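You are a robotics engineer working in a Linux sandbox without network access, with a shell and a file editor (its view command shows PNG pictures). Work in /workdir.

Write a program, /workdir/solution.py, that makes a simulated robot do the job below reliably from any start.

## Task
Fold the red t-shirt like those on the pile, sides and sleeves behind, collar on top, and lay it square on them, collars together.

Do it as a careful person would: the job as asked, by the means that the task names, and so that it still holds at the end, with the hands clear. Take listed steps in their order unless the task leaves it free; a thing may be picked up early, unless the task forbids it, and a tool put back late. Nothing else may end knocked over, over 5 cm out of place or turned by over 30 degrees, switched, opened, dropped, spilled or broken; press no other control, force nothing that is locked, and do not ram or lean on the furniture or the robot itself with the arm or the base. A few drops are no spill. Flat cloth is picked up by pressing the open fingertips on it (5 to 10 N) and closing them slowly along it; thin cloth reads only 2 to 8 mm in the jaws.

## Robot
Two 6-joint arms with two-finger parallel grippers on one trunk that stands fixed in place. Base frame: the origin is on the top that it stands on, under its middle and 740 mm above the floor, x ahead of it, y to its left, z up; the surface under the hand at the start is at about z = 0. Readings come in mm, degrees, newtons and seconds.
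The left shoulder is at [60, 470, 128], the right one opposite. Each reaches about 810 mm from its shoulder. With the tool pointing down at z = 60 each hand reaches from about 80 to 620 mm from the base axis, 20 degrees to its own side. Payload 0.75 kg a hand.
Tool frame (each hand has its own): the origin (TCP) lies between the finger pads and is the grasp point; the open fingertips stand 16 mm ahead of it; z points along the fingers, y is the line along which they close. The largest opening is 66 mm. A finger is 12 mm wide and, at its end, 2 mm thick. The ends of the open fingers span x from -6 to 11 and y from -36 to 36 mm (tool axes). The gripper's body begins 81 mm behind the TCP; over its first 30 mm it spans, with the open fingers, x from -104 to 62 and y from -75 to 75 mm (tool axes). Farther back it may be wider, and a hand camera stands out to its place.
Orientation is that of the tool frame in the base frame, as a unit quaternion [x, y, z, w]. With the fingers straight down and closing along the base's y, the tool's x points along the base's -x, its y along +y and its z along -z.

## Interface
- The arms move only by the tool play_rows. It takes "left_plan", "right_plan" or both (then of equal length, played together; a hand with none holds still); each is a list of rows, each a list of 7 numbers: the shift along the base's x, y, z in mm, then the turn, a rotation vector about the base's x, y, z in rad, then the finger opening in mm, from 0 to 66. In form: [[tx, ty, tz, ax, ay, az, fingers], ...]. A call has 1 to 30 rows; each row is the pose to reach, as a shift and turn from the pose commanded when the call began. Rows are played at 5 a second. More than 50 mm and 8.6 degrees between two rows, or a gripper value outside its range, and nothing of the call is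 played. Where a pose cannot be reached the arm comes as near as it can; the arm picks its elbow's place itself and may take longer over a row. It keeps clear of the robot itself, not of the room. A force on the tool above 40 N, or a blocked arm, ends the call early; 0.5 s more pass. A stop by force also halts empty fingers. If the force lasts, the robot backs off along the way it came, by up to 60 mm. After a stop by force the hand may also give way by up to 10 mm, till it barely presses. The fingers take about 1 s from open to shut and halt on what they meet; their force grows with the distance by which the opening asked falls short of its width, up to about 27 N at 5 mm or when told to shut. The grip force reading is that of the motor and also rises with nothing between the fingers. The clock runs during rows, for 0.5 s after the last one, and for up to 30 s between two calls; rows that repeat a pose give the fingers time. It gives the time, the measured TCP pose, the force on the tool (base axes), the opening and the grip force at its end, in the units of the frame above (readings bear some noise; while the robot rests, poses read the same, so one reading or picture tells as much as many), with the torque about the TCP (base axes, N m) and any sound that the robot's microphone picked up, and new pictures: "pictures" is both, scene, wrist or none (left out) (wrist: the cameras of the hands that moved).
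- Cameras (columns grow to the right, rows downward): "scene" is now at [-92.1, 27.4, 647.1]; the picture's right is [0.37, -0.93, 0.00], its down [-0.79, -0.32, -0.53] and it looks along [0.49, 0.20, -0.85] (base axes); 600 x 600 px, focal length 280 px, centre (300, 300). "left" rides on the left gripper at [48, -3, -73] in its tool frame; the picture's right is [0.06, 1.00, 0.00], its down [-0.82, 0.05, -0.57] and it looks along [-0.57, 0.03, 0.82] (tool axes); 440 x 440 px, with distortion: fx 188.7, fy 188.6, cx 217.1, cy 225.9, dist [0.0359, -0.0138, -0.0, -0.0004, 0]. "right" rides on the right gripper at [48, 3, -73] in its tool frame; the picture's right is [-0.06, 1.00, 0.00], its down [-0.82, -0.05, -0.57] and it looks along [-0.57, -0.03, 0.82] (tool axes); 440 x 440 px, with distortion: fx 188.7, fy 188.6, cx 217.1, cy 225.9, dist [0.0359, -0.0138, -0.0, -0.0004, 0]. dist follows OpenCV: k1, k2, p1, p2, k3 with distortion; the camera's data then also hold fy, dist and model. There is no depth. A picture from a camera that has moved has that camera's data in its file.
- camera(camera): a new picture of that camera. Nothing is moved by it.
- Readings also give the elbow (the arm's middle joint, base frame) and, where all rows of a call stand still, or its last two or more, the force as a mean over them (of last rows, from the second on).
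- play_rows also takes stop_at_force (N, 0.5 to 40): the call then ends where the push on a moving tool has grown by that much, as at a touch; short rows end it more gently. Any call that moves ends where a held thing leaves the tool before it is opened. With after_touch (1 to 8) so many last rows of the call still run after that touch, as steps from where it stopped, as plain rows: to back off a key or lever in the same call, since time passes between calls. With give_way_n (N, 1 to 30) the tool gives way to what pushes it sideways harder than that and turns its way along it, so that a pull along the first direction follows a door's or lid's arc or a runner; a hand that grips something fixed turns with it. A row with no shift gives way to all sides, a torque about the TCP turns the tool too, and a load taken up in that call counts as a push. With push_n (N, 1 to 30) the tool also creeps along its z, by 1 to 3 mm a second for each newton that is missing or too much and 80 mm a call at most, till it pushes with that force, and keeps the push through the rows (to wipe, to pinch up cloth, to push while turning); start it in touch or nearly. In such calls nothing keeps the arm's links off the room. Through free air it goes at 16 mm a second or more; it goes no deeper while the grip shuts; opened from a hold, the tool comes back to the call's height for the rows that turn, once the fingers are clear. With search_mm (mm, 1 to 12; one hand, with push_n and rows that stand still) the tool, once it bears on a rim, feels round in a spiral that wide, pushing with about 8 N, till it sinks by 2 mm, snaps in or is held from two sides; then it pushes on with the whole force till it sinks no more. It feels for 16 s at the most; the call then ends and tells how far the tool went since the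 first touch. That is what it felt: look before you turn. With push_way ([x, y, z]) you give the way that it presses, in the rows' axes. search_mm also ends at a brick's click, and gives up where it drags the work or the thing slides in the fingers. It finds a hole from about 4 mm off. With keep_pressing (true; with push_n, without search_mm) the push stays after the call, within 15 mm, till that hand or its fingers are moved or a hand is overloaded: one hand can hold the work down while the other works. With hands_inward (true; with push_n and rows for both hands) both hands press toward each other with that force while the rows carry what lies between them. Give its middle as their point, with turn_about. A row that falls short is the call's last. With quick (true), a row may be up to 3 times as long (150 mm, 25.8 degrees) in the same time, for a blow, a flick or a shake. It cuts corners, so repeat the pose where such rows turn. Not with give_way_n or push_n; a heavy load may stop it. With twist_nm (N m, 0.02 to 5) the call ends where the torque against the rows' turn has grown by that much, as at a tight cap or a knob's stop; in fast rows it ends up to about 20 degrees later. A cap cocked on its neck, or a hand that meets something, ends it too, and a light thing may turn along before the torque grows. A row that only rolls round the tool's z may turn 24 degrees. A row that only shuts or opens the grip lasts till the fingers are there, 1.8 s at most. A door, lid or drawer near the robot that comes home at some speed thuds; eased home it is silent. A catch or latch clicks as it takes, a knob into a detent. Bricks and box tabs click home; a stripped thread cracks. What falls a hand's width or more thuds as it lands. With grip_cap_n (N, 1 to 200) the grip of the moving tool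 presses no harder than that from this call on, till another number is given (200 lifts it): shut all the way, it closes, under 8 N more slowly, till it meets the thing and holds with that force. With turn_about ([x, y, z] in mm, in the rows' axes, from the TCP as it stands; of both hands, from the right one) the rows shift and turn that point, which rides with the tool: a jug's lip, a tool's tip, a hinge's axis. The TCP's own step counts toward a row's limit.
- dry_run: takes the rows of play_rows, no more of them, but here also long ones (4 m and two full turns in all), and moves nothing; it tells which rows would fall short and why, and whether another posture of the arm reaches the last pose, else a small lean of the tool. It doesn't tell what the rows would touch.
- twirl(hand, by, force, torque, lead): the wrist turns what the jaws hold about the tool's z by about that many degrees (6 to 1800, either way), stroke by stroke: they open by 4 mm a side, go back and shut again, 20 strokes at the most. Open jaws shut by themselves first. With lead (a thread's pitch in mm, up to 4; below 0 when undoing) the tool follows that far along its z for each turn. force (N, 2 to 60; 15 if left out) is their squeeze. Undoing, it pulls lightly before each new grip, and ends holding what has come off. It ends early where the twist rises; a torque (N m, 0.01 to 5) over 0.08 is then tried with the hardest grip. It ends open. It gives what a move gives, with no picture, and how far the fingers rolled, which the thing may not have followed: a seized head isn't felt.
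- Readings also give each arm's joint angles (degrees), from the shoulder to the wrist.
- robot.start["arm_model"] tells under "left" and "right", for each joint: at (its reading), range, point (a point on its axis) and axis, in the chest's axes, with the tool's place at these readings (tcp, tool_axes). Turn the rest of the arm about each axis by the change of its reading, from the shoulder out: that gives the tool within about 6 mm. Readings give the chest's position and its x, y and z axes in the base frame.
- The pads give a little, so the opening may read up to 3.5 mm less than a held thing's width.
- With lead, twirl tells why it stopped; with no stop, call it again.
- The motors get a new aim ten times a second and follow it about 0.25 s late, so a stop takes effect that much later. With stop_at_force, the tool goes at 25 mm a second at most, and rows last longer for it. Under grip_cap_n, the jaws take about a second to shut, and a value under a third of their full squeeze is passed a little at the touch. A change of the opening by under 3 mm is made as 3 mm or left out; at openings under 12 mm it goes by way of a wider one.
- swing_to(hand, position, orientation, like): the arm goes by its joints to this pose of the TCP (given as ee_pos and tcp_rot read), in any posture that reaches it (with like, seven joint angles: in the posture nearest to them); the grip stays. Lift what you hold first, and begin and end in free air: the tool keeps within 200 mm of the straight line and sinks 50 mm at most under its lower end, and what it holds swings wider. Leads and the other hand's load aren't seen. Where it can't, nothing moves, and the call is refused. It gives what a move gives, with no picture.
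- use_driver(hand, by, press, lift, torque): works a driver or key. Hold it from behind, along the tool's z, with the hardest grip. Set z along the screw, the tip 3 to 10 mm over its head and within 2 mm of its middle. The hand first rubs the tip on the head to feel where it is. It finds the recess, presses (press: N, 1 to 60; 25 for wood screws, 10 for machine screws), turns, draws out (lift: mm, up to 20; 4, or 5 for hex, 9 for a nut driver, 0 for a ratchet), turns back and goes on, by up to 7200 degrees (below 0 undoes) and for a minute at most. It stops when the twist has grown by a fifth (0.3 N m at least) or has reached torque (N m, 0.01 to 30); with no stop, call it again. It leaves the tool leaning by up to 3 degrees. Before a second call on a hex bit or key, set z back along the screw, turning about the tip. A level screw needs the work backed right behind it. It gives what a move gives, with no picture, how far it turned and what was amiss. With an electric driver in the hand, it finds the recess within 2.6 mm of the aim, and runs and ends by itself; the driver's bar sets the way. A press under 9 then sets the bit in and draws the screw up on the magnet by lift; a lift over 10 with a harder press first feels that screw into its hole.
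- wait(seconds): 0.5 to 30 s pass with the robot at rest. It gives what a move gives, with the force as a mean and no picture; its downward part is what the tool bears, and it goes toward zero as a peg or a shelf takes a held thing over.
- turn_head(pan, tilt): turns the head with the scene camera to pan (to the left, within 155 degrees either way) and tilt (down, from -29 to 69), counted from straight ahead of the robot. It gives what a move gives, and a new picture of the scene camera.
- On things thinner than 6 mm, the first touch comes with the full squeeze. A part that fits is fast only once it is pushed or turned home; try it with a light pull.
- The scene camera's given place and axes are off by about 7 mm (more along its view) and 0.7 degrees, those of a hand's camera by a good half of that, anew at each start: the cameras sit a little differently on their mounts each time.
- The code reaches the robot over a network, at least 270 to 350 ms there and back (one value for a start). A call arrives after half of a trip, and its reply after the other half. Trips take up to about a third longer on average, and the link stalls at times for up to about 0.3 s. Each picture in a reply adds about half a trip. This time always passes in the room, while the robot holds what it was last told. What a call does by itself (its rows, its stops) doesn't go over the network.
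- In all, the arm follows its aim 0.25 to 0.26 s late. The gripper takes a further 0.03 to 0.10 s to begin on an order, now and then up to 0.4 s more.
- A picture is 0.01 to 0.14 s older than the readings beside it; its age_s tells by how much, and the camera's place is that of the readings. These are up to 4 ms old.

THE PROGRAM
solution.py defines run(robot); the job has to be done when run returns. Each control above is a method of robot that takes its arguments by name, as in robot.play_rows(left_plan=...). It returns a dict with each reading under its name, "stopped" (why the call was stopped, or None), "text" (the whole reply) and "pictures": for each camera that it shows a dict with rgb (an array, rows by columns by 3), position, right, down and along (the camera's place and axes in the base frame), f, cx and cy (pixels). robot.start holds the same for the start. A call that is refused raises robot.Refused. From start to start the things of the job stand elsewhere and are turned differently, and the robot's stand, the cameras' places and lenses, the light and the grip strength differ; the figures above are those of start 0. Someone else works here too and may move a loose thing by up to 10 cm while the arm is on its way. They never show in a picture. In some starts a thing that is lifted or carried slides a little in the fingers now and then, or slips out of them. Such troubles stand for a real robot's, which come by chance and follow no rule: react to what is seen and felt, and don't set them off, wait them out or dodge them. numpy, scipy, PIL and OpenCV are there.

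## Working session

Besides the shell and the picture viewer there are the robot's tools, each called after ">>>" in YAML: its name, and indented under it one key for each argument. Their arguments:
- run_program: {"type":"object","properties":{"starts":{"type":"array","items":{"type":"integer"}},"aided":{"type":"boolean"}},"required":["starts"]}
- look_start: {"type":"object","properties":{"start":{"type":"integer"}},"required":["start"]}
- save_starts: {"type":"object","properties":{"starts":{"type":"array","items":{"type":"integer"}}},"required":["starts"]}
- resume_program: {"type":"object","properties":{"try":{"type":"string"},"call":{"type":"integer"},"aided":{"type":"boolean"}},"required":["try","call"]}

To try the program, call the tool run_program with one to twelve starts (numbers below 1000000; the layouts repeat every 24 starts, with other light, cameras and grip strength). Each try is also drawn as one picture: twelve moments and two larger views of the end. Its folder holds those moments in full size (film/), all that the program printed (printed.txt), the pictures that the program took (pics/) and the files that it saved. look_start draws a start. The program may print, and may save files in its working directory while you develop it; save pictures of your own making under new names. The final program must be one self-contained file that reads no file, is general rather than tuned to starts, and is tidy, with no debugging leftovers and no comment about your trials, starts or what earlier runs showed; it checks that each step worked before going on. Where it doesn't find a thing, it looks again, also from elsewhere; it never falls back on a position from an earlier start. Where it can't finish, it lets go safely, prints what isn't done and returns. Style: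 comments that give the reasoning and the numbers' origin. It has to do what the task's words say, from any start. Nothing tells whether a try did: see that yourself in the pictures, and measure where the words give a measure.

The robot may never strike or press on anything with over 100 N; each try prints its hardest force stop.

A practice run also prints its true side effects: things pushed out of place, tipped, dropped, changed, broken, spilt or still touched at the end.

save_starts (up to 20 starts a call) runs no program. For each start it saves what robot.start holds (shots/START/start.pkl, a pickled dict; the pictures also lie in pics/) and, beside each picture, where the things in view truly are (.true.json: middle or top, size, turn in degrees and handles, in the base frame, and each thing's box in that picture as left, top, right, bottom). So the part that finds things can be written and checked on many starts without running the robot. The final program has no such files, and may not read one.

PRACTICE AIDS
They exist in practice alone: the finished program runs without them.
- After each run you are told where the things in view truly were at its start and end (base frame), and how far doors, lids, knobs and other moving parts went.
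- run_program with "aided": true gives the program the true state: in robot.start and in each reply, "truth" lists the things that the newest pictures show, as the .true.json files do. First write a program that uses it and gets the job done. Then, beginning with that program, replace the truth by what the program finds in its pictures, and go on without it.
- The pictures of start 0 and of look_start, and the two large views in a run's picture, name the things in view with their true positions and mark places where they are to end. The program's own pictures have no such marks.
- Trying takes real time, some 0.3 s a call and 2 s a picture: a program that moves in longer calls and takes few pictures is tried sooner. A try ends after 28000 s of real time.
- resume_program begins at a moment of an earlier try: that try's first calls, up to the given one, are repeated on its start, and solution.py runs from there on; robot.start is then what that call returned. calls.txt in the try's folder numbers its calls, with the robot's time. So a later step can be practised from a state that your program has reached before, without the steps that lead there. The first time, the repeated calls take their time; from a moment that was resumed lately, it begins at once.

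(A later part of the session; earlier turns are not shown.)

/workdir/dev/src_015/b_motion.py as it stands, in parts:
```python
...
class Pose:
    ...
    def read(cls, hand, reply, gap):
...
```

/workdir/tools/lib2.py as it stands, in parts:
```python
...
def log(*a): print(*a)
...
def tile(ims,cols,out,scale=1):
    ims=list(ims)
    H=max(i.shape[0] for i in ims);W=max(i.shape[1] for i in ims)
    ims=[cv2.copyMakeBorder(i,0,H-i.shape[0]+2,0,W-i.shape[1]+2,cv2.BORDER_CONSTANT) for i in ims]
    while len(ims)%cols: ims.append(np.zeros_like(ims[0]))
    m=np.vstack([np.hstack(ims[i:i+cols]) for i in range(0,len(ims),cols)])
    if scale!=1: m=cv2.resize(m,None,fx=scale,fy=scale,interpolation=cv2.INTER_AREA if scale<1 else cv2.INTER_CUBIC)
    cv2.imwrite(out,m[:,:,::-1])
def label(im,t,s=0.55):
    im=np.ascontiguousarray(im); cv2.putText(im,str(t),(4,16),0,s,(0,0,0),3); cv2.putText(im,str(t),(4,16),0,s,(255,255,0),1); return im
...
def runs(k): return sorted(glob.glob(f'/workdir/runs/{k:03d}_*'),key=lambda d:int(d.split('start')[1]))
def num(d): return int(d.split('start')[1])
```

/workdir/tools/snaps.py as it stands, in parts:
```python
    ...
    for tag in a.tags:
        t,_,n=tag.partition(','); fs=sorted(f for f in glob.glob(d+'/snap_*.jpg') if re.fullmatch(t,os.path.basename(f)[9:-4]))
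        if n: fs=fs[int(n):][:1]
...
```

```bash
cd /workdir && for d in $(ls -d runs/015_start* | sort -t t -k3 -n); do echo "== $d"; grep -E "see the|final |SETBACK|ATTEMPT|tips|WRONG|PILE|stopped" $d/log.txt | awk '{k=$3$4$5$6; if (k!=last) print; last=k}' | sed 's/\.0\b//g; s/, nan//g; s/from \[[^]]*\] -\?[0-9]*//' | cut -c1-170; done | head -330
```

```text
== runs/015_start3
  3.2 #2 ATTEMPT 0 {'shake': False}
 21.5 #5 tips [405, 385, 406]
 84.8 #22 see the first side [326. 409.] -94  2.3 [[-92, -89, -85, -83, -82], [184, 245, 157, 158, 158]] [[11, 15, 6], [440, 439, 439]]
105.9 #30 see the second side [328. 402.] -94  3 [[-85, -82, -79, -80, -79], [82, 83, 82, 77, 74]] [[13, 14, 6], [433, 435, 436]]
144.7 #44 see the half fold [100.  83.] -13  3.6 [[-85, -85], [81, 78]] [[9, -2, 2], [214, 216, 215]]
172.3 #53 see the shirt on the pile [ 290. -157.] -176  2.6 [[-87, -85], [91, 81]] [[10, 6, 10], [211, 217, 210]]
172.3 #53 final size [-8. -5.] turn 5 off [[10, -5, 1, -14], [-8, -14, 10, 4]] proud [4. 1. 3. 7.]
172.3 #54 SETBACK the shirt does not cover the pile
176.4 #56 ATTEMPT 1 {'shake': False}
193.2 #60 tips [331, 316, 332]
214.6 #65 tips [402, 421]
236.4 #71 SETBACK the shirt did not open
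241.5 #73 ATTEMPT 2 {'shake': False}
259.5 #76 tips [423, 419, 429]
358.7 #101 see the first side [328. 395.] -93  2.4 [[-95, -90, -87, -82, -77], [183, 242, 161, 159, 156]] [[8, 16, 2], [443, 438, 438]]
379 #109 see the second side [331. 387.] -94  1.9 [[-83, -80, -77, -73, -78], [82, 79, 81, 80, 72]] [[10, 12, 6], [432, 434, 436]]
== runs/015_start6
  3.8 #2 ATTEMPT 0 {'shake': False}
 17.6 #5 tips [403, 386, 404]
 70.3 #22 see the first side [360. 488.] -109  3.2 [[-89, -84, -79, -74, -72], [189, 238, 153, 155, 157]] [[9, 14, 6], [445, 440, 438]]
 95.8 #30 see the second side [362. 475.] -108  2.3 [[-82, -79, -76, -71, -72], [75, 76, 77, 73, 70]] [[11, 13, 1], [436, 435, 435]]
135.3 #44 see the half fold [ 81. 182.] -20  5 [[-88, -86], [69, 69]] [[8, 9, 0], [223, 221, 213]]
147.2 #48 PILE MOVED [-3.  1.  8.] at pinched
163.3 #53 see the shirt on the pile [305. -82.] -160  3.7 [[-93, -86], [89, 83]] [[4, 3, 5], [216, 220, 214]]
163.3 #53 final size [ 2. -3.] turn 5 off [[10, -6, 10, -6], [-12, -16, 7, 4]] proud [ 5. 11.  2.  3.]
163.3 #54 SETBACK the shirt does not cover the pile
167.3 #56 ATTEMPT 1 {'shake': True}
185.6 #60 tips [196]
189.6 #62 SETBACK the cloth is not where it was seen
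193.3 #64 ATTEMPT 2 {'shake': True}
215.2 #68 tips [428, 430]
236.7 #74 SETBACK the shirt did not open
240.8 #76 ATTEMPT 3 {'shake': True}
249.3 #78 SETBACK the fingers shut on nothing
254.1 #80 ATTEMPT 4 {'shake': True}
272.9 #84 tips [428, 429]
342 #103 WRONG WAY UP
368.2 #109 tips [456, 456]
== runs/015_start8
  3.4 #2 ATTEMPT 0 {'shake': False}
 21.4 #5 tips [396, 396]
 42.9 #11 SETBACK the shirt did not open
 47.3 #13 ATTEMPT 1 {'shake': False}
 66.2 #17 tips [434, 410, 438]
149.3 #39 see the first side [325. 387.] -104  2.1 [[-85, -84, -82, -80, -81], [179, 242, 157, 158, 157]] [[9, 13, 2], [440, 438, 438]]
170.4 #47 see the second side [338. 379.] -106  2.1 [[-83, -81, -78, -76, -75], [80, 80, 77, 81, 74]] [[11, 13, 3], [435, 433, 433]]
208.6 #61 see the half fold [92. 96.] -14  4.7 [[-86, -84], [74, 79]] [[6, 5, 3], [219, 221, 215]]
235.9 #70 see the shirt on the pile [ 248. -158.] -161  4.9 [[-97, -91], [95, 91]] [[5, 2, 4], [216, 221, 214]]
235.9 #70 final size [ 5. 11.] turn -1 off [[-11, -7, -6, -2], [-0, 11, -5, 6]] proud [7. 2. 2. 2.]
235.9 #71 SETBACK the shirt does not cover the pile
240.2 #73 ATTEMPT 2 {'shake': False}
259.9 #77 tips [315, 316]
280.3 #82 tips [428, 431]
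344.7 #98 WRONG WAY UP
365.1 #104 tips [459, 459]
== runs/015_start11
  3.3 #2 ATTEMPT 0 {'shake': False}
 21.7 #5 tips [390, 383, 371, 391]
 88.7 #22 see the first side [297. 383.] -90  3.6 [[-88, -81, -75, -68, -70], [183, 249, 162, 155, 157]] [[24, 22, 12], [439, 437, 435]]
113.9 #30 see the second side [308. 380.] -90  3 [[-87, -83, -78, -72, -75], [84, 80, 77, 77, 70]] [[26, 24, 18], [435, 433, 435]]
154.7 #44 see the half fold [101.   6.] 6  4.4 [[-86, -82], [80, 78]] [[15, 10, 8], [215, 216, 218]]
175.6 #50 stopped stopped in row 11 (left hand): the force on the tool passed its limit at 45 N (the readings are from after the stop) (hand on the other arm); the comman
175.6 #50 SETBACK in step the hands were held up
188.8 #55 see the half fold [239. 199.] -4  6.4 [[-85, -76], [88, 85]] [[6, 9, 9], [182, 186, 168]]
225.5 #68 SETBACK in step the fingers shut on nothing
230.9 #70 see the half fold [209. 232.] -26  6 [[-87, -69], [89, 70]] [[8, 7, 13], [151, 162, 155]]
261.6 #76 stopped stopped in row 10 (left hand): the force on the tool passed its limit at 40 N (the readings are from after the stop) (hand on the other arm); the comman
261.6 #76 SETBACK in step the hands were held up
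261.6 #76 SETBACK the hands were held up
266.4 #78 ATTEMPT 1 {'shake': True}
285.3 #82 tips [304, 304]
304 #87 tips [440, 442]
358.8 #103 WRONG WAY UP
381.9 #109 tips [469, 470]
== runs/015_start12
  3.3 #2 ATTEMPT 0 {'shake': False}
 21.5 #5 tips [407, 391, 409]
 87.3 #22 see the first side [206. 344.] -81  2.4 [[-94, -82, -73, -65, -61], [185, 241, 159, 159, 156]] [[15, 15, 6], [434, 438, 437]]
107.8 #30 see the second side [209. 342.] -79  3.7 [[-85, -77, -73, -69, -67], [82, 78, 70, 68, 69]] [[20, 17, 11], [434, 434, 438]]
123 #36 SETBACK the sides are not folded to the width of the pile
126.7 #38 ATTEMPT 1 {'shake': False}
143 #42 tips [418, 419]
180.9 #53 SETBACK the shirt did not open
186.4 #55 ATTEMPT 2 {'shake': False}
204 #58 tips [424, 424]
266.8 #75 see the first side [193. 344.] -78  4.3 [[-81, -75, -69, -69, -67], [177, 247, 171, 158, 156]] [[20, 16, 15], [440, 436, 434]]
287.6 #83 see the second side [204. 349.] -79  3.6 [[-82, -76, -72, -71, -70], [79, 80, 76, 73, 69]] [[26, 19, 19], [439, 433, 431]]
326.9 #97 see the half fold [ 63. 162.] -28  4.8 [[-84, -78], [79, 86]] [[9, 0, 2], [216, 216, 220]]
355.2 #106 see the shirt on the pile [ 151. -194.] -169  4.3 [[-87, -90], [89, 86]] [[0, -8, -12], [219, 218, 211]]
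355.2 #106 final size [13.  0.] turn 0 off [[-14, -14, -2, -1], [-9, -9, -9, -9]] proud [1. 4. 1. 2.]
355.2 #107 SETBACK the shirt does not cover the pile
359.3 #109 ATTEMPT 3 {'shake': False}
371.4 #111 PILE MOVED [1. 2. 1.] at pinched
379.4 #113 PILE MOVED [ 0. -2.  0.] at trailed
379.4 #113 tips [348, 348]
399.3 #117 tips [428, 402, 430]
== runs/015_start13
  3.3 #2 ATTEMPT 0 {'shake': False}
 17.9 #5 tips [401, 388, 408]
 78.1 #22 see the first side [185. 345.] -77  3.3 [[-70, -70, -71, -71, -69], [175, 233, 160, 158, 156]] [[16, 17, 6], [437, 431, 431]]
102.8 #30 see the second side [209. 348.] -80  5.1 [[-81, -77, -76, -74, -71], [62, 66, 68, 68, 64]] [[11, 17, 24], [434, 429, 434]]
102.8 #30 SETBACK the sides are not folded to the width of the pile
106.5 #32 ATTEMPT 1 {'shake': True}
123.6 #36 tips [407, 394, 371, 407]
145 #42 SETBACK the shirt did not open
149.3 #44 ATTEMPT 2 {'shake': True}
167.3 #48 tips [398, 395, 379, 361, 399]
224.3 #64 WRONG WAY UP
247.7 #70 tips [462, 462]
351.7 #97 see the first side [163. 305.] -68  4.6 [[-72, -80, -93, -97, -98], [178, 221, 162, 156, 156]] [[16, 7, 7], [420, 416, 414]]
351.7 #97 SETBACK the first side is folded askew
355.2 #99 ATTEMPT 3 {'shake': True}
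372.7 #103 tips [448, 448]
== runs/015_start15
  3.6 #2 ATTEMPT 0 {'shake': False}
 21.6 #5 tips [399, 379, 406]
111.9 #31 see the first side [356. 432.] -111  3.9 [[-86, -83, -76, -70, -67], [177, 226, 160, 154, 159]] [[20, 19, 7], [445, 441, 431]]
136.9 #39 see the second side [348. 423.] -109  3.2 [[-81, -80, -80, -75, -73], [77, 82, 84, 81, 72]] [[15, 15, 7], [435, 431, 423]]
176.3 #53 see the half fold [ 76. 122.] -16  3.4 [[-89, -84], [76, 83]] [[14, 9, 3], [215, 216, 218]]
203.6 #62 see the shirt on the pile [ 298. -138.] -170  2.3 [[-90, -87], [94, 87]] [[0, 12, 13], [212, 216, 214]]
203.6 #62 final size [-7. -2.] turn 0 off [[10, 10, 3, 3], [-3, -5, -4, -6]] proud [ 5.  2.  1. 10.]
203.6 #63 SETBACK the shirt does not cover the pile
207.5 #65 ATTEMPT 1 {'shake': False}
224.1 #69 tips [188]
228.1 #71 SETBACK the cloth is not where it was seen
231.7 #73 ATTEMPT 2 {'shake': False}
247.8 #77 tips [469, 464, 472]
277.6 #85 stopped stopped in row 15 (right hand): the held thing left the tool; the commanded pose is now the measured one ['stopped in row 15 (right hand): the held thin
277.6 #85 SETBACK the hands were held up
289.1 #90 ATTEMPT 3 {'shake': False}
306.7 #93 tips [199, 198, 200]
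321.6 #97 tips [144, 159]
340.4 #101 tips [362, 334, 363]
355.9 #105 tips [422, 416, 402, 422]
== runs/015_start16
  3.8 #2 ATTEMPT 0 {'shake': False}
 17.1 #5 stopped stopped in row 4 (left hand): the force on the tool passed its limit at 40 N (the readings are from after the stop); the commanded pose is now the measur
 17.1 #6 tips [205, 193, 170, 205]
 35.6 #11 tips [316, 317]
 52.4 #16 tips [433, 415, 433]
117.3 #33 see the first side [208. 352.] -78  2.8 [[-84, -80, -76, -72, -69], [143, 223, 160, 160, 157]] [[11, 12, 10], [438, 436, 437]]
141.5 #41 see the second side [218. 347.] -78  2.5 [[-84, -79, -76, -71, -69], [81, 78, 77, 70, 66]] [[12, 13, 16], [432, 431, 432]]
180.4 #55 see the half fold [ 86. 170.] -42  3.5 [[-85, -76], [80, 86]] [[10, 10, 12], [214, 214, 216]]
208.1 #64 see the shirt on the pile [ 203. -236.] 155  4 [[-88, -84], [85, 70]] [[2, 11, 14], [217, 216, 201]]
208.1 #64 final size [ -6. -15.] turn 3 off [[6, -3, -1, -10], [-1, -17, 10, -5]] proud [ 6.  2.  3. 13.]
208.1 #65 SETBACK the shirt does not cover the pile
212.2 #67 ATTEMPT 1 {'shake': True}
231.5 #71 tips [157, 155, 192]
251.1 #76 tips [393, 393]
276.3 #82 SETBACK the shirt did not open
280.7 #84 ATTEMPT 2 {'shake': True}
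299 #88 tips [453, 453]
320.7 #94 SETBACK the shirt did not open
325.6 #96 ATTEMPT 3 {'shake': True}
343.6 #100 tips [443, 443]
365.2 #106 SETBACK the shirt did not open
369.6 #108 ATTEMPT 4 {'shake': True}
387.1 #112 tips [437, 438]
== runs/015_start19
  3.6 #2 ATTEMPT 0 {'shake': False}
 18.1 #5 tips [430, 430]
 84.3 #22 see the first side [283. 336.] -93  2.6 [[-102, -96, -87, -81, -78], [184, 241, 162, 158, 157]] [[15, 16, 8], [438, 435, 436]]
105.1 #30 see the second side [277. 331.] -92  3.7 [[-92, -85, -83, -76, -74], [85, 82, 76, 78, 75]] [[20, 17, 15], [434, 434, 436]]
145.3 #44 see the half fold [88. 16.] -4  3.4 [[-86, -82], [84, 84]] [[10, -1, -3], [211, 217, 214]]
177.6 #53 see the shirt on the pile [ 149. -227.] 157  4.8 [[-109, -95], [90, 87]] [[10, 11, 18], [213, 218, 208]]
177.6 #53 final size [-12.  11.] turn -5 off [[7, 25, -6, 12], [0, 10, -19, -9]] proud [8. 9. 4. 1.]
177.6 #54 SETBACK the shirt does not lie square on the pile
181.7 #56 ATTEMPT 1 {'shake': False}
198.6 #60 tips [377, 377]
220.2 #65 tips [403, 377, 411]
242.2 #71 SETBACK the shirt did not open
246.8 #73 ATTEMPT 2 {'shake': False}
261.7 #76 tips [385, 379, 398]
307.4 #87 SETBACK the shirt did not open
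312 #89 ATTEMPT 3 {'shake': False}
325.8 #92 tips [422, 418, 422]
348.3 #98 SETBACK the shirt did not open
352.9 #100 ATTEMPT 4 {'shake': False}
368.7 #104 tips [415, 404, 379, 415]
== runs/015_start21
  3.4 #2 ATTEMPT 0 {'shake': False}
 17.5 #5 tips [421, 383, 421]
 74 #22 see the first side [381. 458.] -104  4.1 [[-103, -93, -80, -70, -64], [210, 230, 156, 155, 156]] [[7, 12, 6], [406, 443, 440]]
 74 #22 SETBACK the first side is folded askew
 77.5 #24 ATTEMPT 1 {'shake': True}
 92 #27 stopped stopped in row 5 (left hand): the held thing left the tool; the commanded pose is now the measured one ['stopped in row 5 (left hand): the held thing left
 92 #27 SETBACK the cloth slipped out
 96 #29 ATTEMPT 2 {'shake': True}
112.8 #33 tips [381, 380, 353, 386]
130.5 #38 tips [393, 386, 405]
151.8 #44 SETBACK the shirt did not open
156.5 #46 ATTEMPT 3 {'shake': True}
176.5 #50 tips [394]
198.5 #56 SETBACK the shirt did not open
202.6 #58 ATTEMPT 4 {'shake': True}
222.4 #62 tips [473, 473]
281.5 #78 WRONG WAY UP
302.6 #84 tips [440, 440]
378.8 #106 see the first side [357. 464.] -102  2.6 [[-93, -88, -79, -72, -67], [183, 233, 159, 158, 155]] [[10, 14, 3], [447, 444, 440]]
400.6 #114 see the second side [366. 452.] -102  3.2 [[-92, -90, -81, -76, -76], [87, 79, 80, 76, 74]] [[8, 9, 7], [440, 437, 437]]
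== runs/015_start22
  3.4 #2 ATTEMPT 0 {'shake': False}
 17.3 #5 tips [404, 396, 405]
 81.4 #22 see the first side [237. 359.] -78  2.6 [[-80, -77, -74, -72, -77], [184, 237, 157, 158, 157]] [[13, 15, 5], [443, 439, 438]]
105.3 #30 see the second side [257. 356.] -79  1.8 [[-83, -78, -75, -73, -77], [81, 76, 76, 75, 73]] [[11, 13, 5], [434, 432, 436]]
143 #44 see the half fold [104. 107.] -12  6.1 [[-70, -68], [88, 86]] [[1, -2, -7], [213, 218, 217]]
170.2 #53 see the shirt on the pile [ 213. -167.] -174  3.3 [[-87, -87], [93, 79]] [[2, 10, 8], [339, 345, 351]]
170.2 #53 final size [125.  -8.] turn 7 off [[1, -21, 123, 102], [2, -8, 46, 36]] proud [   6.    5. -125.   11.]
170.2 #54 SETBACK the shirt does not lie square on the pile
174.1 #56 ATTEMPT 1 {'shake': False}
194.9 #60 tips [204, 205]
215.5 #65 tips [396, 393, 396]
247.8 #74 SETBACK the shirt did not open
252.4 #76 ATTEMPT 2 {'shake': False}
270.4 #79 tips [443, 428, 450]
291.4 #85 SETBACK the shirt did not open
295.9 #87 ATTEMPT 3 {'shake': False}
311.9 #91 tips [356, 346, 359]
330.6 #96 tips [403, 369, 404]
351.5 #102 SETBACK the shirt did not open
355.9 #104 ATTEMPT 4 {'shake': False}
370.2 #107 tips [432, 418, 415, 432]
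== runs/015_start25
  3.6 #2 ATTEMPT 0 {'shake': False}
 22 #5 tips [414]
 47.3 #11 SETBACK the shirt did not open
 52.5 #13 ATTEMPT 1 {'shake': True}
 70.7 #17 tips [447, 447]
138.5 #34 WRONG WAY UP
161.8 #40 tips [434, 447]
244.8 #62 see the first side [246. 350.] -83  2.4 [[-95, -90, -81, -77, -77], [182, 228, 162, 160, 156]] [[15, 16, 6], [439, 436, 436]]
265.8 #70 see the second side [256. 345.] -84  2.9 [[-96, -89, -79, -73, -72], [84, 79, 77, 74, 72]] [[10, 12, 7], [435, 432, 432]]
304 #84 see the half fold [ 69. 116.] -11  2.1 [[-89, -84], [87, 84]] [[16, 12, 7], [210, 213, 218]]
332.2 #93 see the shirt on the pile [ 207. -195.] -174  4.2 [[-93, -86], [91, 85]] [[17, 25, 15], [213, 215, 208]]
332.2 #93 final size [-17.  -5.] turn -6 off [[10, 27, -8, 9], [13, 7, -7, -12]] proud [ 1. 13.  2.  5.]
332.2 #94 SETBACK the shirt does not lie square on the pile
336.4 #96 ATTEMPT 2 {'shake': True}
359.4 #100 tips [248, 248]
383.2 #105 tips [430, 407, 433]
```

```bash
cd /workdir && python3 tools/ends.py 15 -c 4 2>&1 | tail -3; cat tools/ends.py; grep -h TRUTH runs/015_start*/log.txt | grep red | cut -c1-330
```

```text
# usage: ends.py run [starts]: zooms on the pile in the last scene picture before any restart
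import argparse
exec(open('/workdir/tools/lib2.py').read())
import re
ap=argparse.ArgumentParser(); ap.add_argument('run',type=int); ap.add_argument('-s',default=''); ap.add_argument('-c',type=int,default=4); ap.add_argument('-o',default='out/a.png')
a=ap.parse_args(); ims=[]
for d in runs(a.run):
    if a.s and str(num(d)) not in a.s.split(','): continue
    for f in sorted(glob.glob(d+'/snap_*final.jpg')):
        im=cv2.imread(f)[:,:,::-1].copy(); ims.append(label(cv2.resize(im,None,fx=2.6,fy=2.6,interpolation=cv2.INTER_CUBIC),str(num(d)),0.6))
tile(ims,a.c,a.o,1)
355.2 #106 TRUTH {"name": "red t-shirt", "centre": [51.0, -209.0, 55.0], "corners": [[189.0, -263.0, 64.0], [169.0, -109.0, 37.0], [-62.0, -156.0, 59.0], [-26.0, -309.0, 53.0]], "top_z": 79.0, "own_corners": [[97.0, -146.0, 52.0], [108.0, -234.0, 46.0], [132.0, -162.0, 51.0], [102.0, -179.0, 51.0]], "lies_open": 0.28, "neck": [1
203.6 #62 TRUTH {"name": "red t-shirt", "centre": [196.0, -148.0, 57.0], "corners": [[311.0, -229.0, 47.0], [285.0, -44.0, 52.0], [91.0, -84.0, 58.0], [119.0, -242.0, 64.0]], "top_z": 77.0, "own_corners": [[272.0, -92.0, 49.0], [283.0, -156.0, 51.0], [255.0, -100.0, 63.0], [237.0, -201.0, 63.0]], "lies_open": 0.26, "neck": [305.
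208.1 #64 TRUTH {"name": "red t-shirt", "centre": [100.0, -193.0, 57.0], "corners": [[241.0, -211.0, 45.0], [54.0, -80.0, 53.0], [-9.0, -212.0, 76.0], [151.0, -329.0, 48.0]], "top_z": 80.0, "own_corners": [[183.0, -194.0, 47.0], [152.0, -251.0, 46.0], [189.0, -177.0, 63.0], [111.0, -268.0, 62.0]], "lies_open": 0.26, "neck": [206
177.6 #53 TRUTH {"name": "red t-shirt", "centre": [46.0, -180.0, 57.0], "corners": [[194.0, -159.0, 45.0], [-16.0, -76.0, 67.0], [-65.0, -213.0, 57.0], [111.0, -305.0, 58.0]], "top_z": 80.0, "own_corners": [[136.0, -159.0, 48.0], [100.0, -249.0, 48.0], [108.0, -194.0, 54.0], [61.0, -221.0, 51.0]], "lies_open": 0.28, "neck": [159
170.2 #53 TRUTH {"name": "red t-shirt", "centre": [98.0, -191.0, 55.0], "corners": [[210.0, -289.0, 32.0], [208.0, -93.0, 38.0], [1.0, -109.0, 58.0], [2.0, -260.0, 71.0]], "top_z": 78.0, "own_corners": [[178.0, -146.0, 46.0], [159.0, -225.0, 45.0], [192.0, -165.0, 47.0], [134.0, -251.0, 51.0]], "lies_open": 0.27, "neck": [214.0,
332.2 #93 TRUTH {"name": "red t-shirt", "centre": [100.0, -198.0, 59.0], "corners": [[209.0, -277.0, 52.0], [174.0, -94.0, 45.0], [4.0, -131.0, 56.0], [18.0, -278.0, 66.0]], "top_z": 83.0, "own_corners": [[186.0, -154.0, 49.0], [180.0, -212.0, 56.0], [147.0, -155.0, 67.0], [127.0, -200.0, 47.0]], "lies_open": 0.24, "neck": [198.
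172.3 #53 TRUTH {"name": "red t-shirt", "centre": [174.0, -162.0, 58.0], "corners": [[283.0, -237.0, 49.0], [281.0, -70.0, 39.0], [74.0, -90.0, 60.0], [94.0, -246.0, 43.0]], "top_z": 84.0, "own_corners": [[249.0, -125.0, 43.0], [239.0, -196.0, 56.0], [222.0, -108.0, 70.0], [193.0, -189.0, 60.0]], "lies_open": 0.26, "neck": [285.
163.3 #53 TRUTH {"name": "red t-shirt", "centre": [203.0, -128.0, 59.0], "corners": [[336.0, -173.0, 57.0], [275.0, -1.0, 44.0], [84.0, -92.0, 47.0], [135.0, -233.0, 58.0]], "top_z": 82.0, "own_corners": [[223.0, -26.0, 48.0], [269.0, -141.0, 52.0], [265.0, -66.0, 54.0], [272.0, -158.0, 44.0]], "lies_open": 0.27, "neck": [306.0,
235.9 #70 TRUTH {"name": "red t-shirt", "centre": [131.0, -190.0, 57.0], "corners": [[262.0, -237.0, 49.0], [205.0, -70.0, 60.0], [16.0, -151.0, 51.0], [72.0, -297.0, 61.0]], "top_z": 80.0, "own_corners": [[176.0, -89.0, 43.0], [206.0, -211.0, 51.0], [177.0, -130.0, 62.0], [172.0, -204.0, 50.0]], "lies_open": 0.28, "neck": [237.
```

View /workdir/out/a.png

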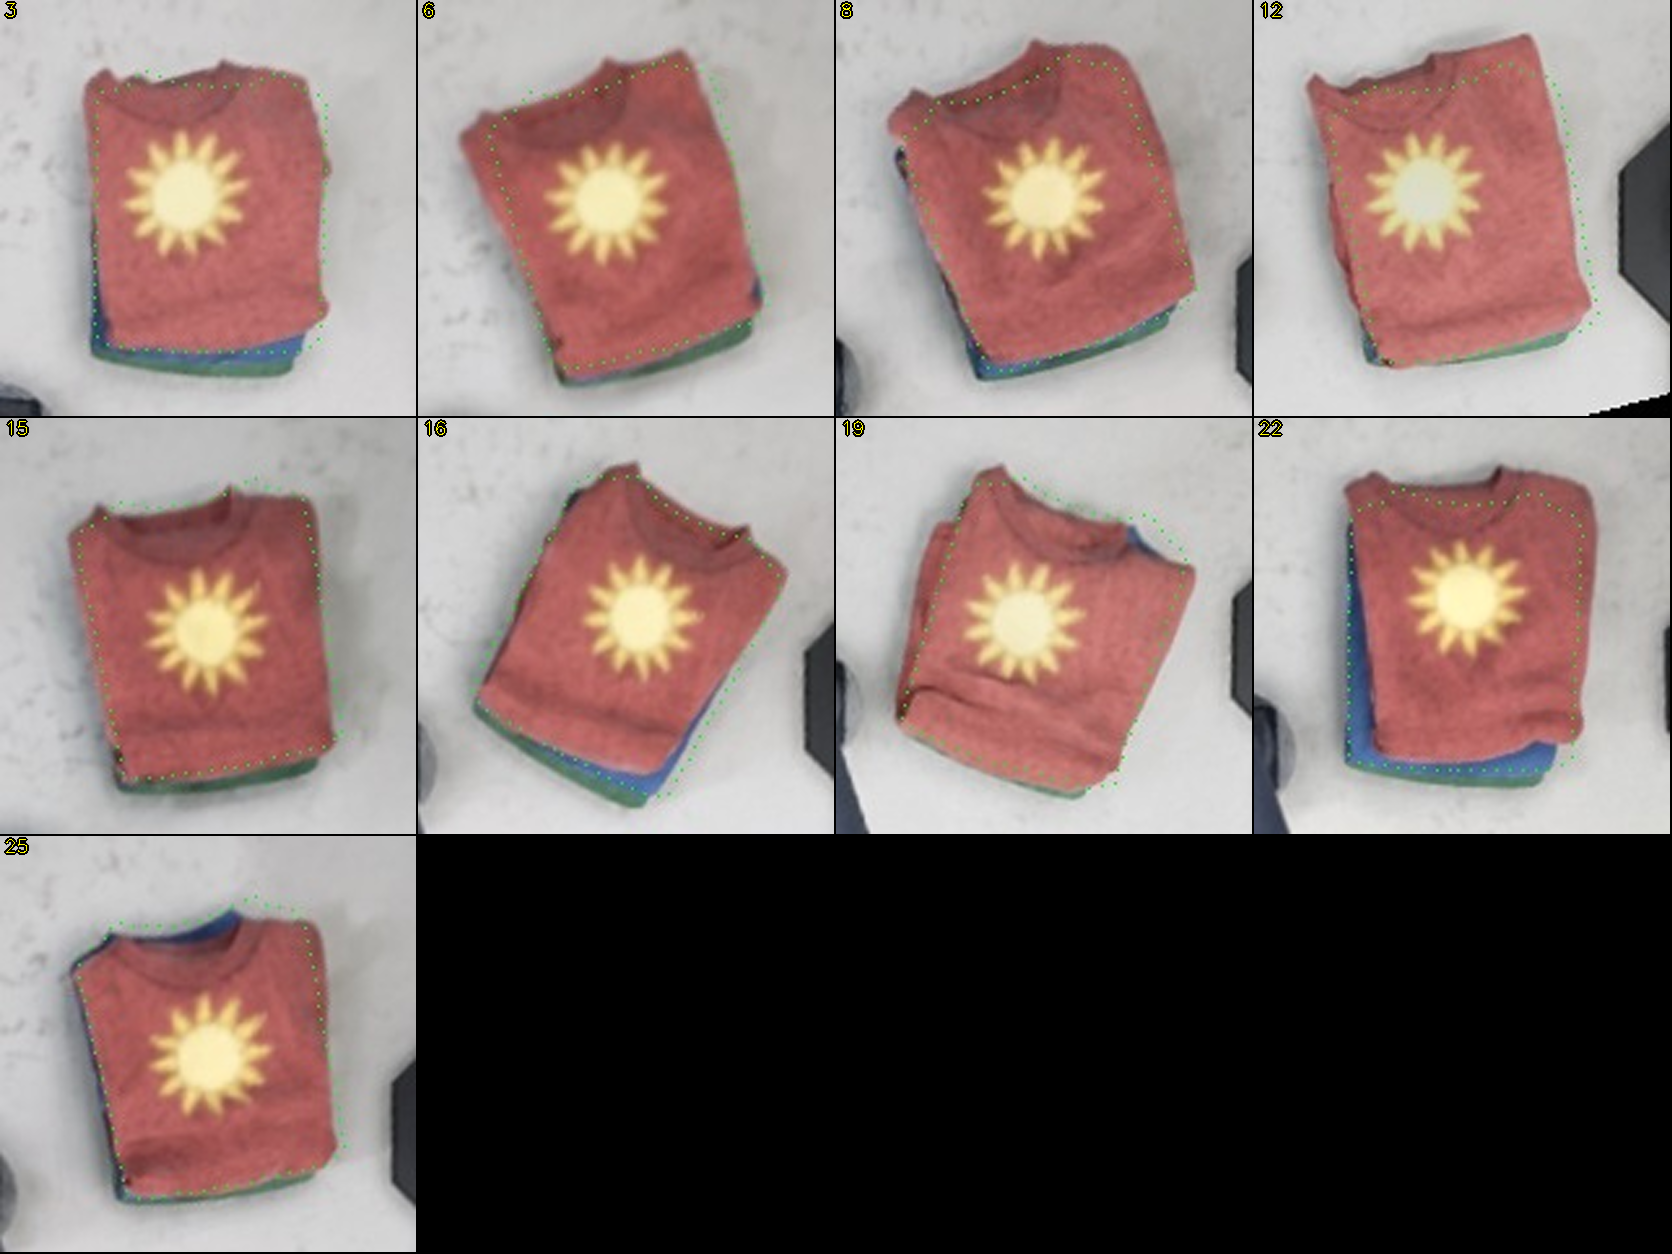

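```bash
cd /workdir && cat > tools/opens.py <<'EOF'
# rows: for each trail that was followed by lay_away: trail, right pinch, hem snaps
exec(open('/workdir/tools/lib2.py').read())
import re
k=int(sys.argv[1]); want=sys.argv[2] if len(sys.argv)>2 else 'bad'; lo=int(sys.argv[3]) if len(sys.argv)>3 else 0; n=int(sys.argv[4]) if len(sys.argv)>4 else 12
rows=[]
for d in runs(k):
    L=open(d+'/log.txt').read().split('\n')
    sn=sorted(glob.glob(d+'/snap_*.jpg')); tag=lambda f:os.path.basename(f)[9:-4]
    it={t:iter([f for f in sn if tag(f)==t]) for t in ('trail','hem')}
    cur=None
    for l in L:
        w=l.split()
        if len(w)<3: continue
        if w[2]=='tips': cur=dict(n=num(d),t=w[0],ims=[next(it['trail'])],d=l.split('tips')[1],fits=[],own=own)
        elif w[2]=='trailed': own=l
        elif w[2]=='hem' and cur:
            cur['ims'].append(next(it['hem'])); cur['fits'].append(w[-1])
            if float(w[-1])<3.4 and abs(float(w[-2]))<25: cur['ok']=True; rows.append(cur); cur=None
        elif w[2]=='away' and cur: cur['away']=l
        elif 'did not open' in l and cur: cur['ok']=False; rows.append(cur); cur=None
rows=[r for r in rows if r['ok']==(want=='good')][lo:lo+n]
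ims=[]
for r in rows:
    print(r['n'],r['t'],r['d'],r['fits'],re.sub(r'real \d+|F\[[^]]*\]','',r['away'])[10:])
    a=[cv2.imread(f)[:,:,::-1].copy() for f in (r['ims'][0],r['ims'][1],r['ims'][-1])]
    ims+= [label(a[0],'%d@%s'%(r['n'],r['t']),0.7),a[1],a[2]]
tile(ims,6,'/workdir/out/a.png',0.75)
EOF
python3 tools/opens.py 15 bad 0 20
```

```text
3 214.6  [402, 421] ['5.6', '6.4'] away 435  l [455. 352.  76.]  w2.7/32.8 r [456. -89.  89.]  w3.4/33.0 [[334, 217, 2], [455, 346, 73], [327, 118, 1], [421, -66, 9]] [449.0, -77.0, 59.0] 110.0
6 215.2  [428, 430] ['5.5', '5.6'] away 435  l [501. 415.  79.]  w2.9/11.4 r [496. -24.  87.]  w3.9/28.0 [[485, 400, 79], [337, 225, 10], [545, -55, 72], [331, 207, 3]] [489.0, -3.0, 2.0] 110.0
8 21.4  [396, 396] ['5.9', '3.5'] away 435  l [459. 351.  76.]  w2.5/25.2 r [461. -84.  89.]  w4.0/24.5 [[281, 104, 5], [444, -109, 32], [463, -93, 62], [456, 350, 81]] [494.0, 128.0, 2.0] 109.0
12 143.0  [418, 419] ['6.2', '5.4', '5.1'] away 435  l [458. 343.  83.]  w2.3/25.4 r [454. -79.  97.]  w3.5/25.5 [[216, 258, 2], [214, 11, 2], [412, -83, 18], [470, 338, 87]] [419.0, 68.0, 91.0] 112.0
13 123.6  [407, 394, 371, 407] ['5.0', '5.2'] away 435  l [446. 352.  81.]  w1.7/30.9 r [445. -89.  86.]  w4.0/30.9 [[493, -57, 3], [417, -99, 78], [313, 166, 8], [395, 157, 62]] [420.0, 356.0, 69.0] 103.0
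16 251.1  [393, 393] ['5.8', '6.0'] away 435  l [461. 370.  80.]  w3.4/33.2 r [460. -70.  90.]  w2.5/14.7 [[474, -93, 111], [329, 75, 1], [460, 360, 72], [281, 119, 1]] [413.0, 327.0, 3.0] 111.0
16 299.0  [453, 453] ['6.4', '6.4'] away 435  l [461. 370.  81.]  w3.2/32.9 r [459. -81.  87.]  w3.4/28.2 [[468, -103, 86], [350, 55, 2], [441, 370, 73], [248, 62, 1]] [357.0, 284.0, 2.0] 105.0
16 343.6  [443, 443] ['6.8', '6.5']  away 435  l [464. 369.  78.]  w3.9/33.3 r [459. -75.  90.]  w3.4/33.0 [[467, -97, 89], [337, 67, 2], [422, 355, 79], [253, 55, 2]] [358.0, 283.0, 2.0] 103.0
19 220.2  [403, 377, 411] ['5.6', '6.1'] away 435  l [456. 356.  76.]  w4.2/8.9 r [455. -82.  87.]  w4.8/21.9 [[363, 201, 2], [448, 343, 75], [308, 120, 1], [485, -114, 12]] [449.0, -87.0, 36.0] 120.0
19 261.7  [385, 379, 398] ['6.0', '4.2', '3.6'] away 435  l [457. 358.  77.]  w3.5/9.3 r [457. -83.  83.]  w2.4/12.8 [[201, 1, 2], [201, 289, 13], [442, 353, 80], [455, -97, 80]] [409.0, 118.0, 7.0] 95.0
19 325.8  [422, 418, 422] ['7.5', '6.6'] away 435  l [458. 356.  76.]  w3.6/32.5 r [456. -83.  85.]  w4.1/33.3 [[448, -100, 88], [332, 84, 16], [433, 346, 96], [256, 40, 8]] [402.0, 252.0, 2.0] 109.0
21 130.5  [393, 386, 405] ['7.3', '6.7'] away 435  l [495. 414.  77.]  w2.2/25.4 r [498. -25.  88.]  w4.7/26.1 [[417, 281, 15], [463, 358, 7], [404, 108, 3], [488, -20, 1]] [496.0, -36.0, 75.0] 110.0
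21 176.5  [394] ['6.9', '5.6'] away 435  l [495. 413.  76.]  w3.1/25.8 r [498. -25.  90.]  w4.1/25.8 [[473, 275, 6], [490, 378, 27], [256, 219, 4], [549, -7, 49]] [383.0, 21.0, 4.0] 98.0
22 215.5  [396, 393, 396] ['7.3', '7.2'] away 435  l [454. 350.  78.]  w4.1/33.4 r [454. -83.  86.]  w1.6/32.9 [[443, 325, 76], [376, 270, 2], [358, -41, 1], [398, 72, 1]] [451.0, -101.0, 47.0] 99.0
22 270.4  [443, 428, 450] ['4.1', '4.0'] away 435  l [457. 353.  77.]  w3.2/6.7 r [456. -86.  86.]  w5.5/33.4 [[434, 322, 87], [274, 166, 2], [453, -136, 2], [365, 95, 2]] [476.0, -89.0, 31.0] 105.0
22 330.6  [403, 369, 404] ['6.7', '7.1']  away 435  l [456. 354.  78.]  w3.7/32.9 r [456. -86.  87.]  w2.1/32.6 [[298, 250, 2], [434, 333, 76], [314, 71, 3], [323, -69, 5]] [432.0, -101.0, 104.0] 114.0
25 22.0  [414] ['5.2', '6.3'] away 435  l [457. 351.  76.]  w3.7/4.9 r [457. -86.  87.]  w3.1/31.2 [[297, 94, 11], [435, -123, 70], [326, -43, 1], [462, 350, 78]] [368.0, 209.0, 2.0] 116.0
```

View /workdir/out/a.png

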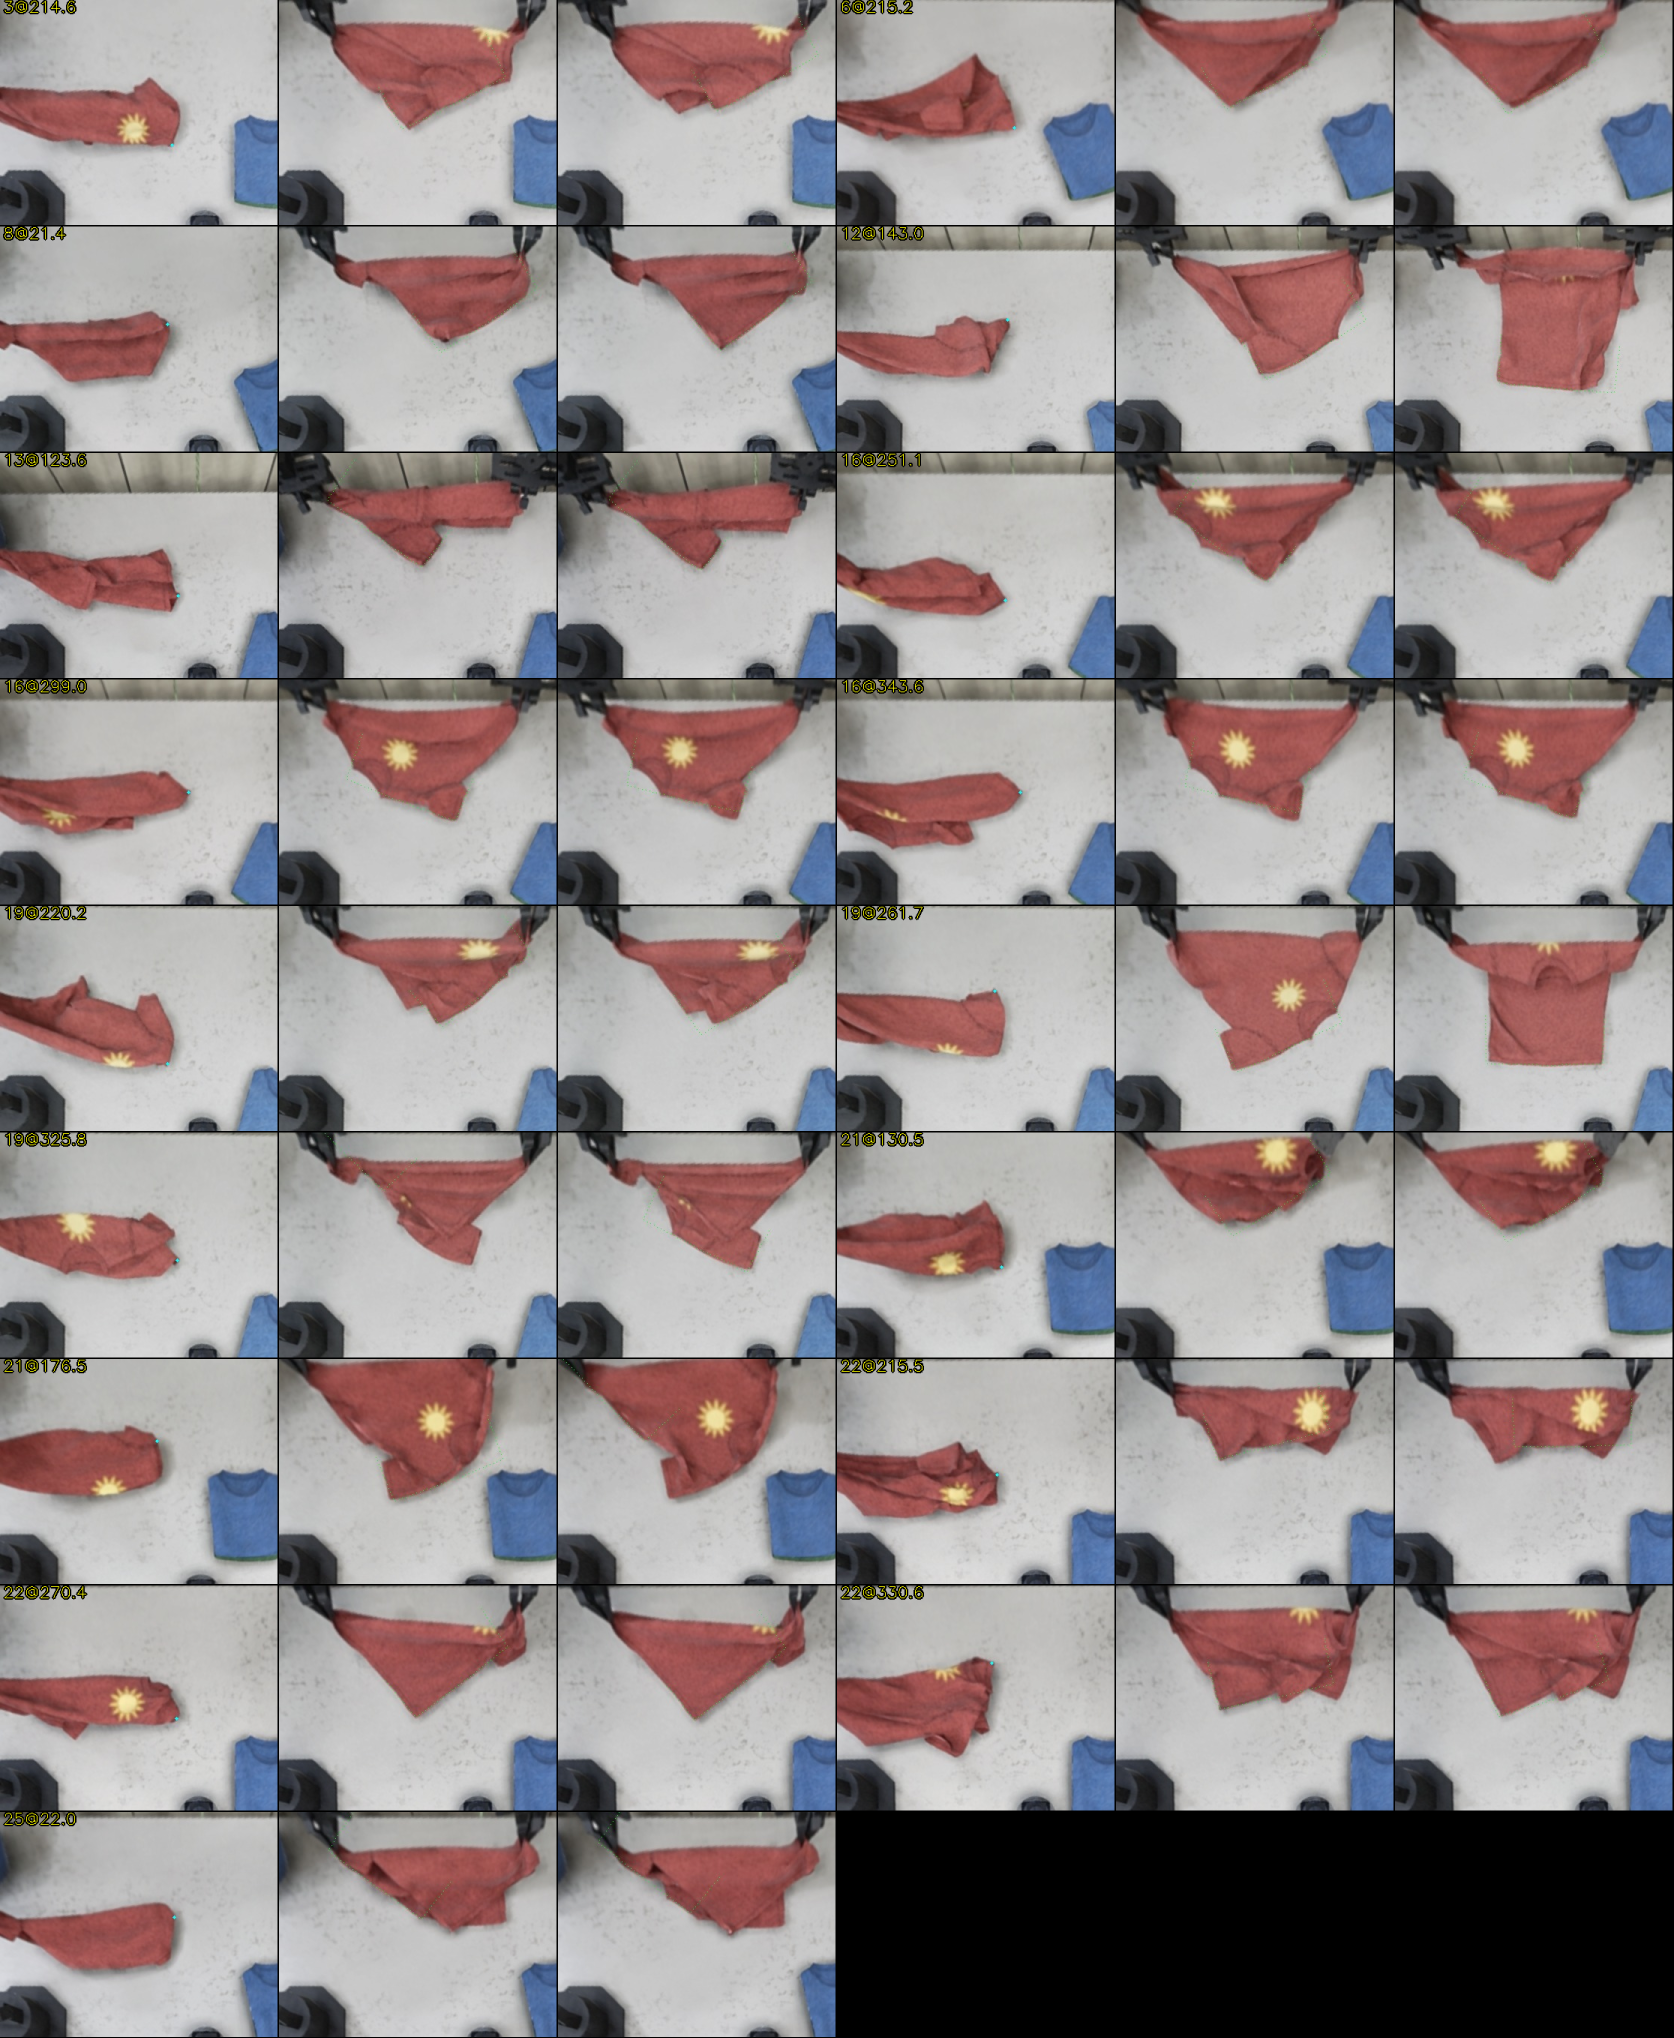

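```bash
cd /workdir && cat > tools/seqs.py <<'EOF'
# every sequence of lay_away views that did not open at once
exec(open('/workdir/tools/lib2.py').read())
import re
rows=[]
for k in map(int,sys.argv[1].split(',')):
  for d in runs(k):
    L=open(d+'/log.txt').read().split('\n')
    sn=sorted(glob.glob(d+'/snap_*.jpg')); tag=lambda f:os.path.basename(f)[9:-4]
    it=iter([f for f in sn if tag(f)=='hem']); cur=None
    for l in L:
        w=l.split()
        if len(w)<3: continue
        if w[2]=='trailed': cur=dict(n='%d/%d@%s'%(k,num(d),w[0]),ims=[],txt=[]); rows.append(cur)
        elif w[2]=='away': span=w[3]
        elif w[2]=='hem' and cur: cur['ims'].append(next(it)); cur['txt'].append('s%s h%s'%(span,w[-1]))
        elif w[2]=='top' and cur and cur['txt'] and ' t' not in cur['txt'][-1]: cur['txt'][-1]+=' t'+w[-1]
        elif w[2]=='pinch' and cur and cur['txt'] and cur['txt'][-1][-1] not in 'LR': cur['txt'][-1]+=' '+w[3][0].upper()
least=int(sys.argv[2]) if len(sys.argv)>2 else 2
lo=int(sys.argv[3]) if len(sys.argv)>3 else 0
rows=[r for r in rows if len(r['ims'])>=least]; print(len(rows)); rows=rows[lo:lo+int(os.environ.get('N',10))]
C=max(len(r['ims']) for r in rows); ims=[]
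for r in rows:
    a=[label(cv2.imread(f)[:250,:,::-1].copy(),(r['n']+' ' if i==0 else '')+t,0.6) for i,(f,t) in enumerate(zip(r['ims'],r['txt']))]
    ims+=a+[np.zeros_like(a[0])]*(C-len(a))
tile(ims,C,'/workdir/out/a.png',0.72)
EOF
python3 tools/seqs.py 12,14 3
```

```text
8
```

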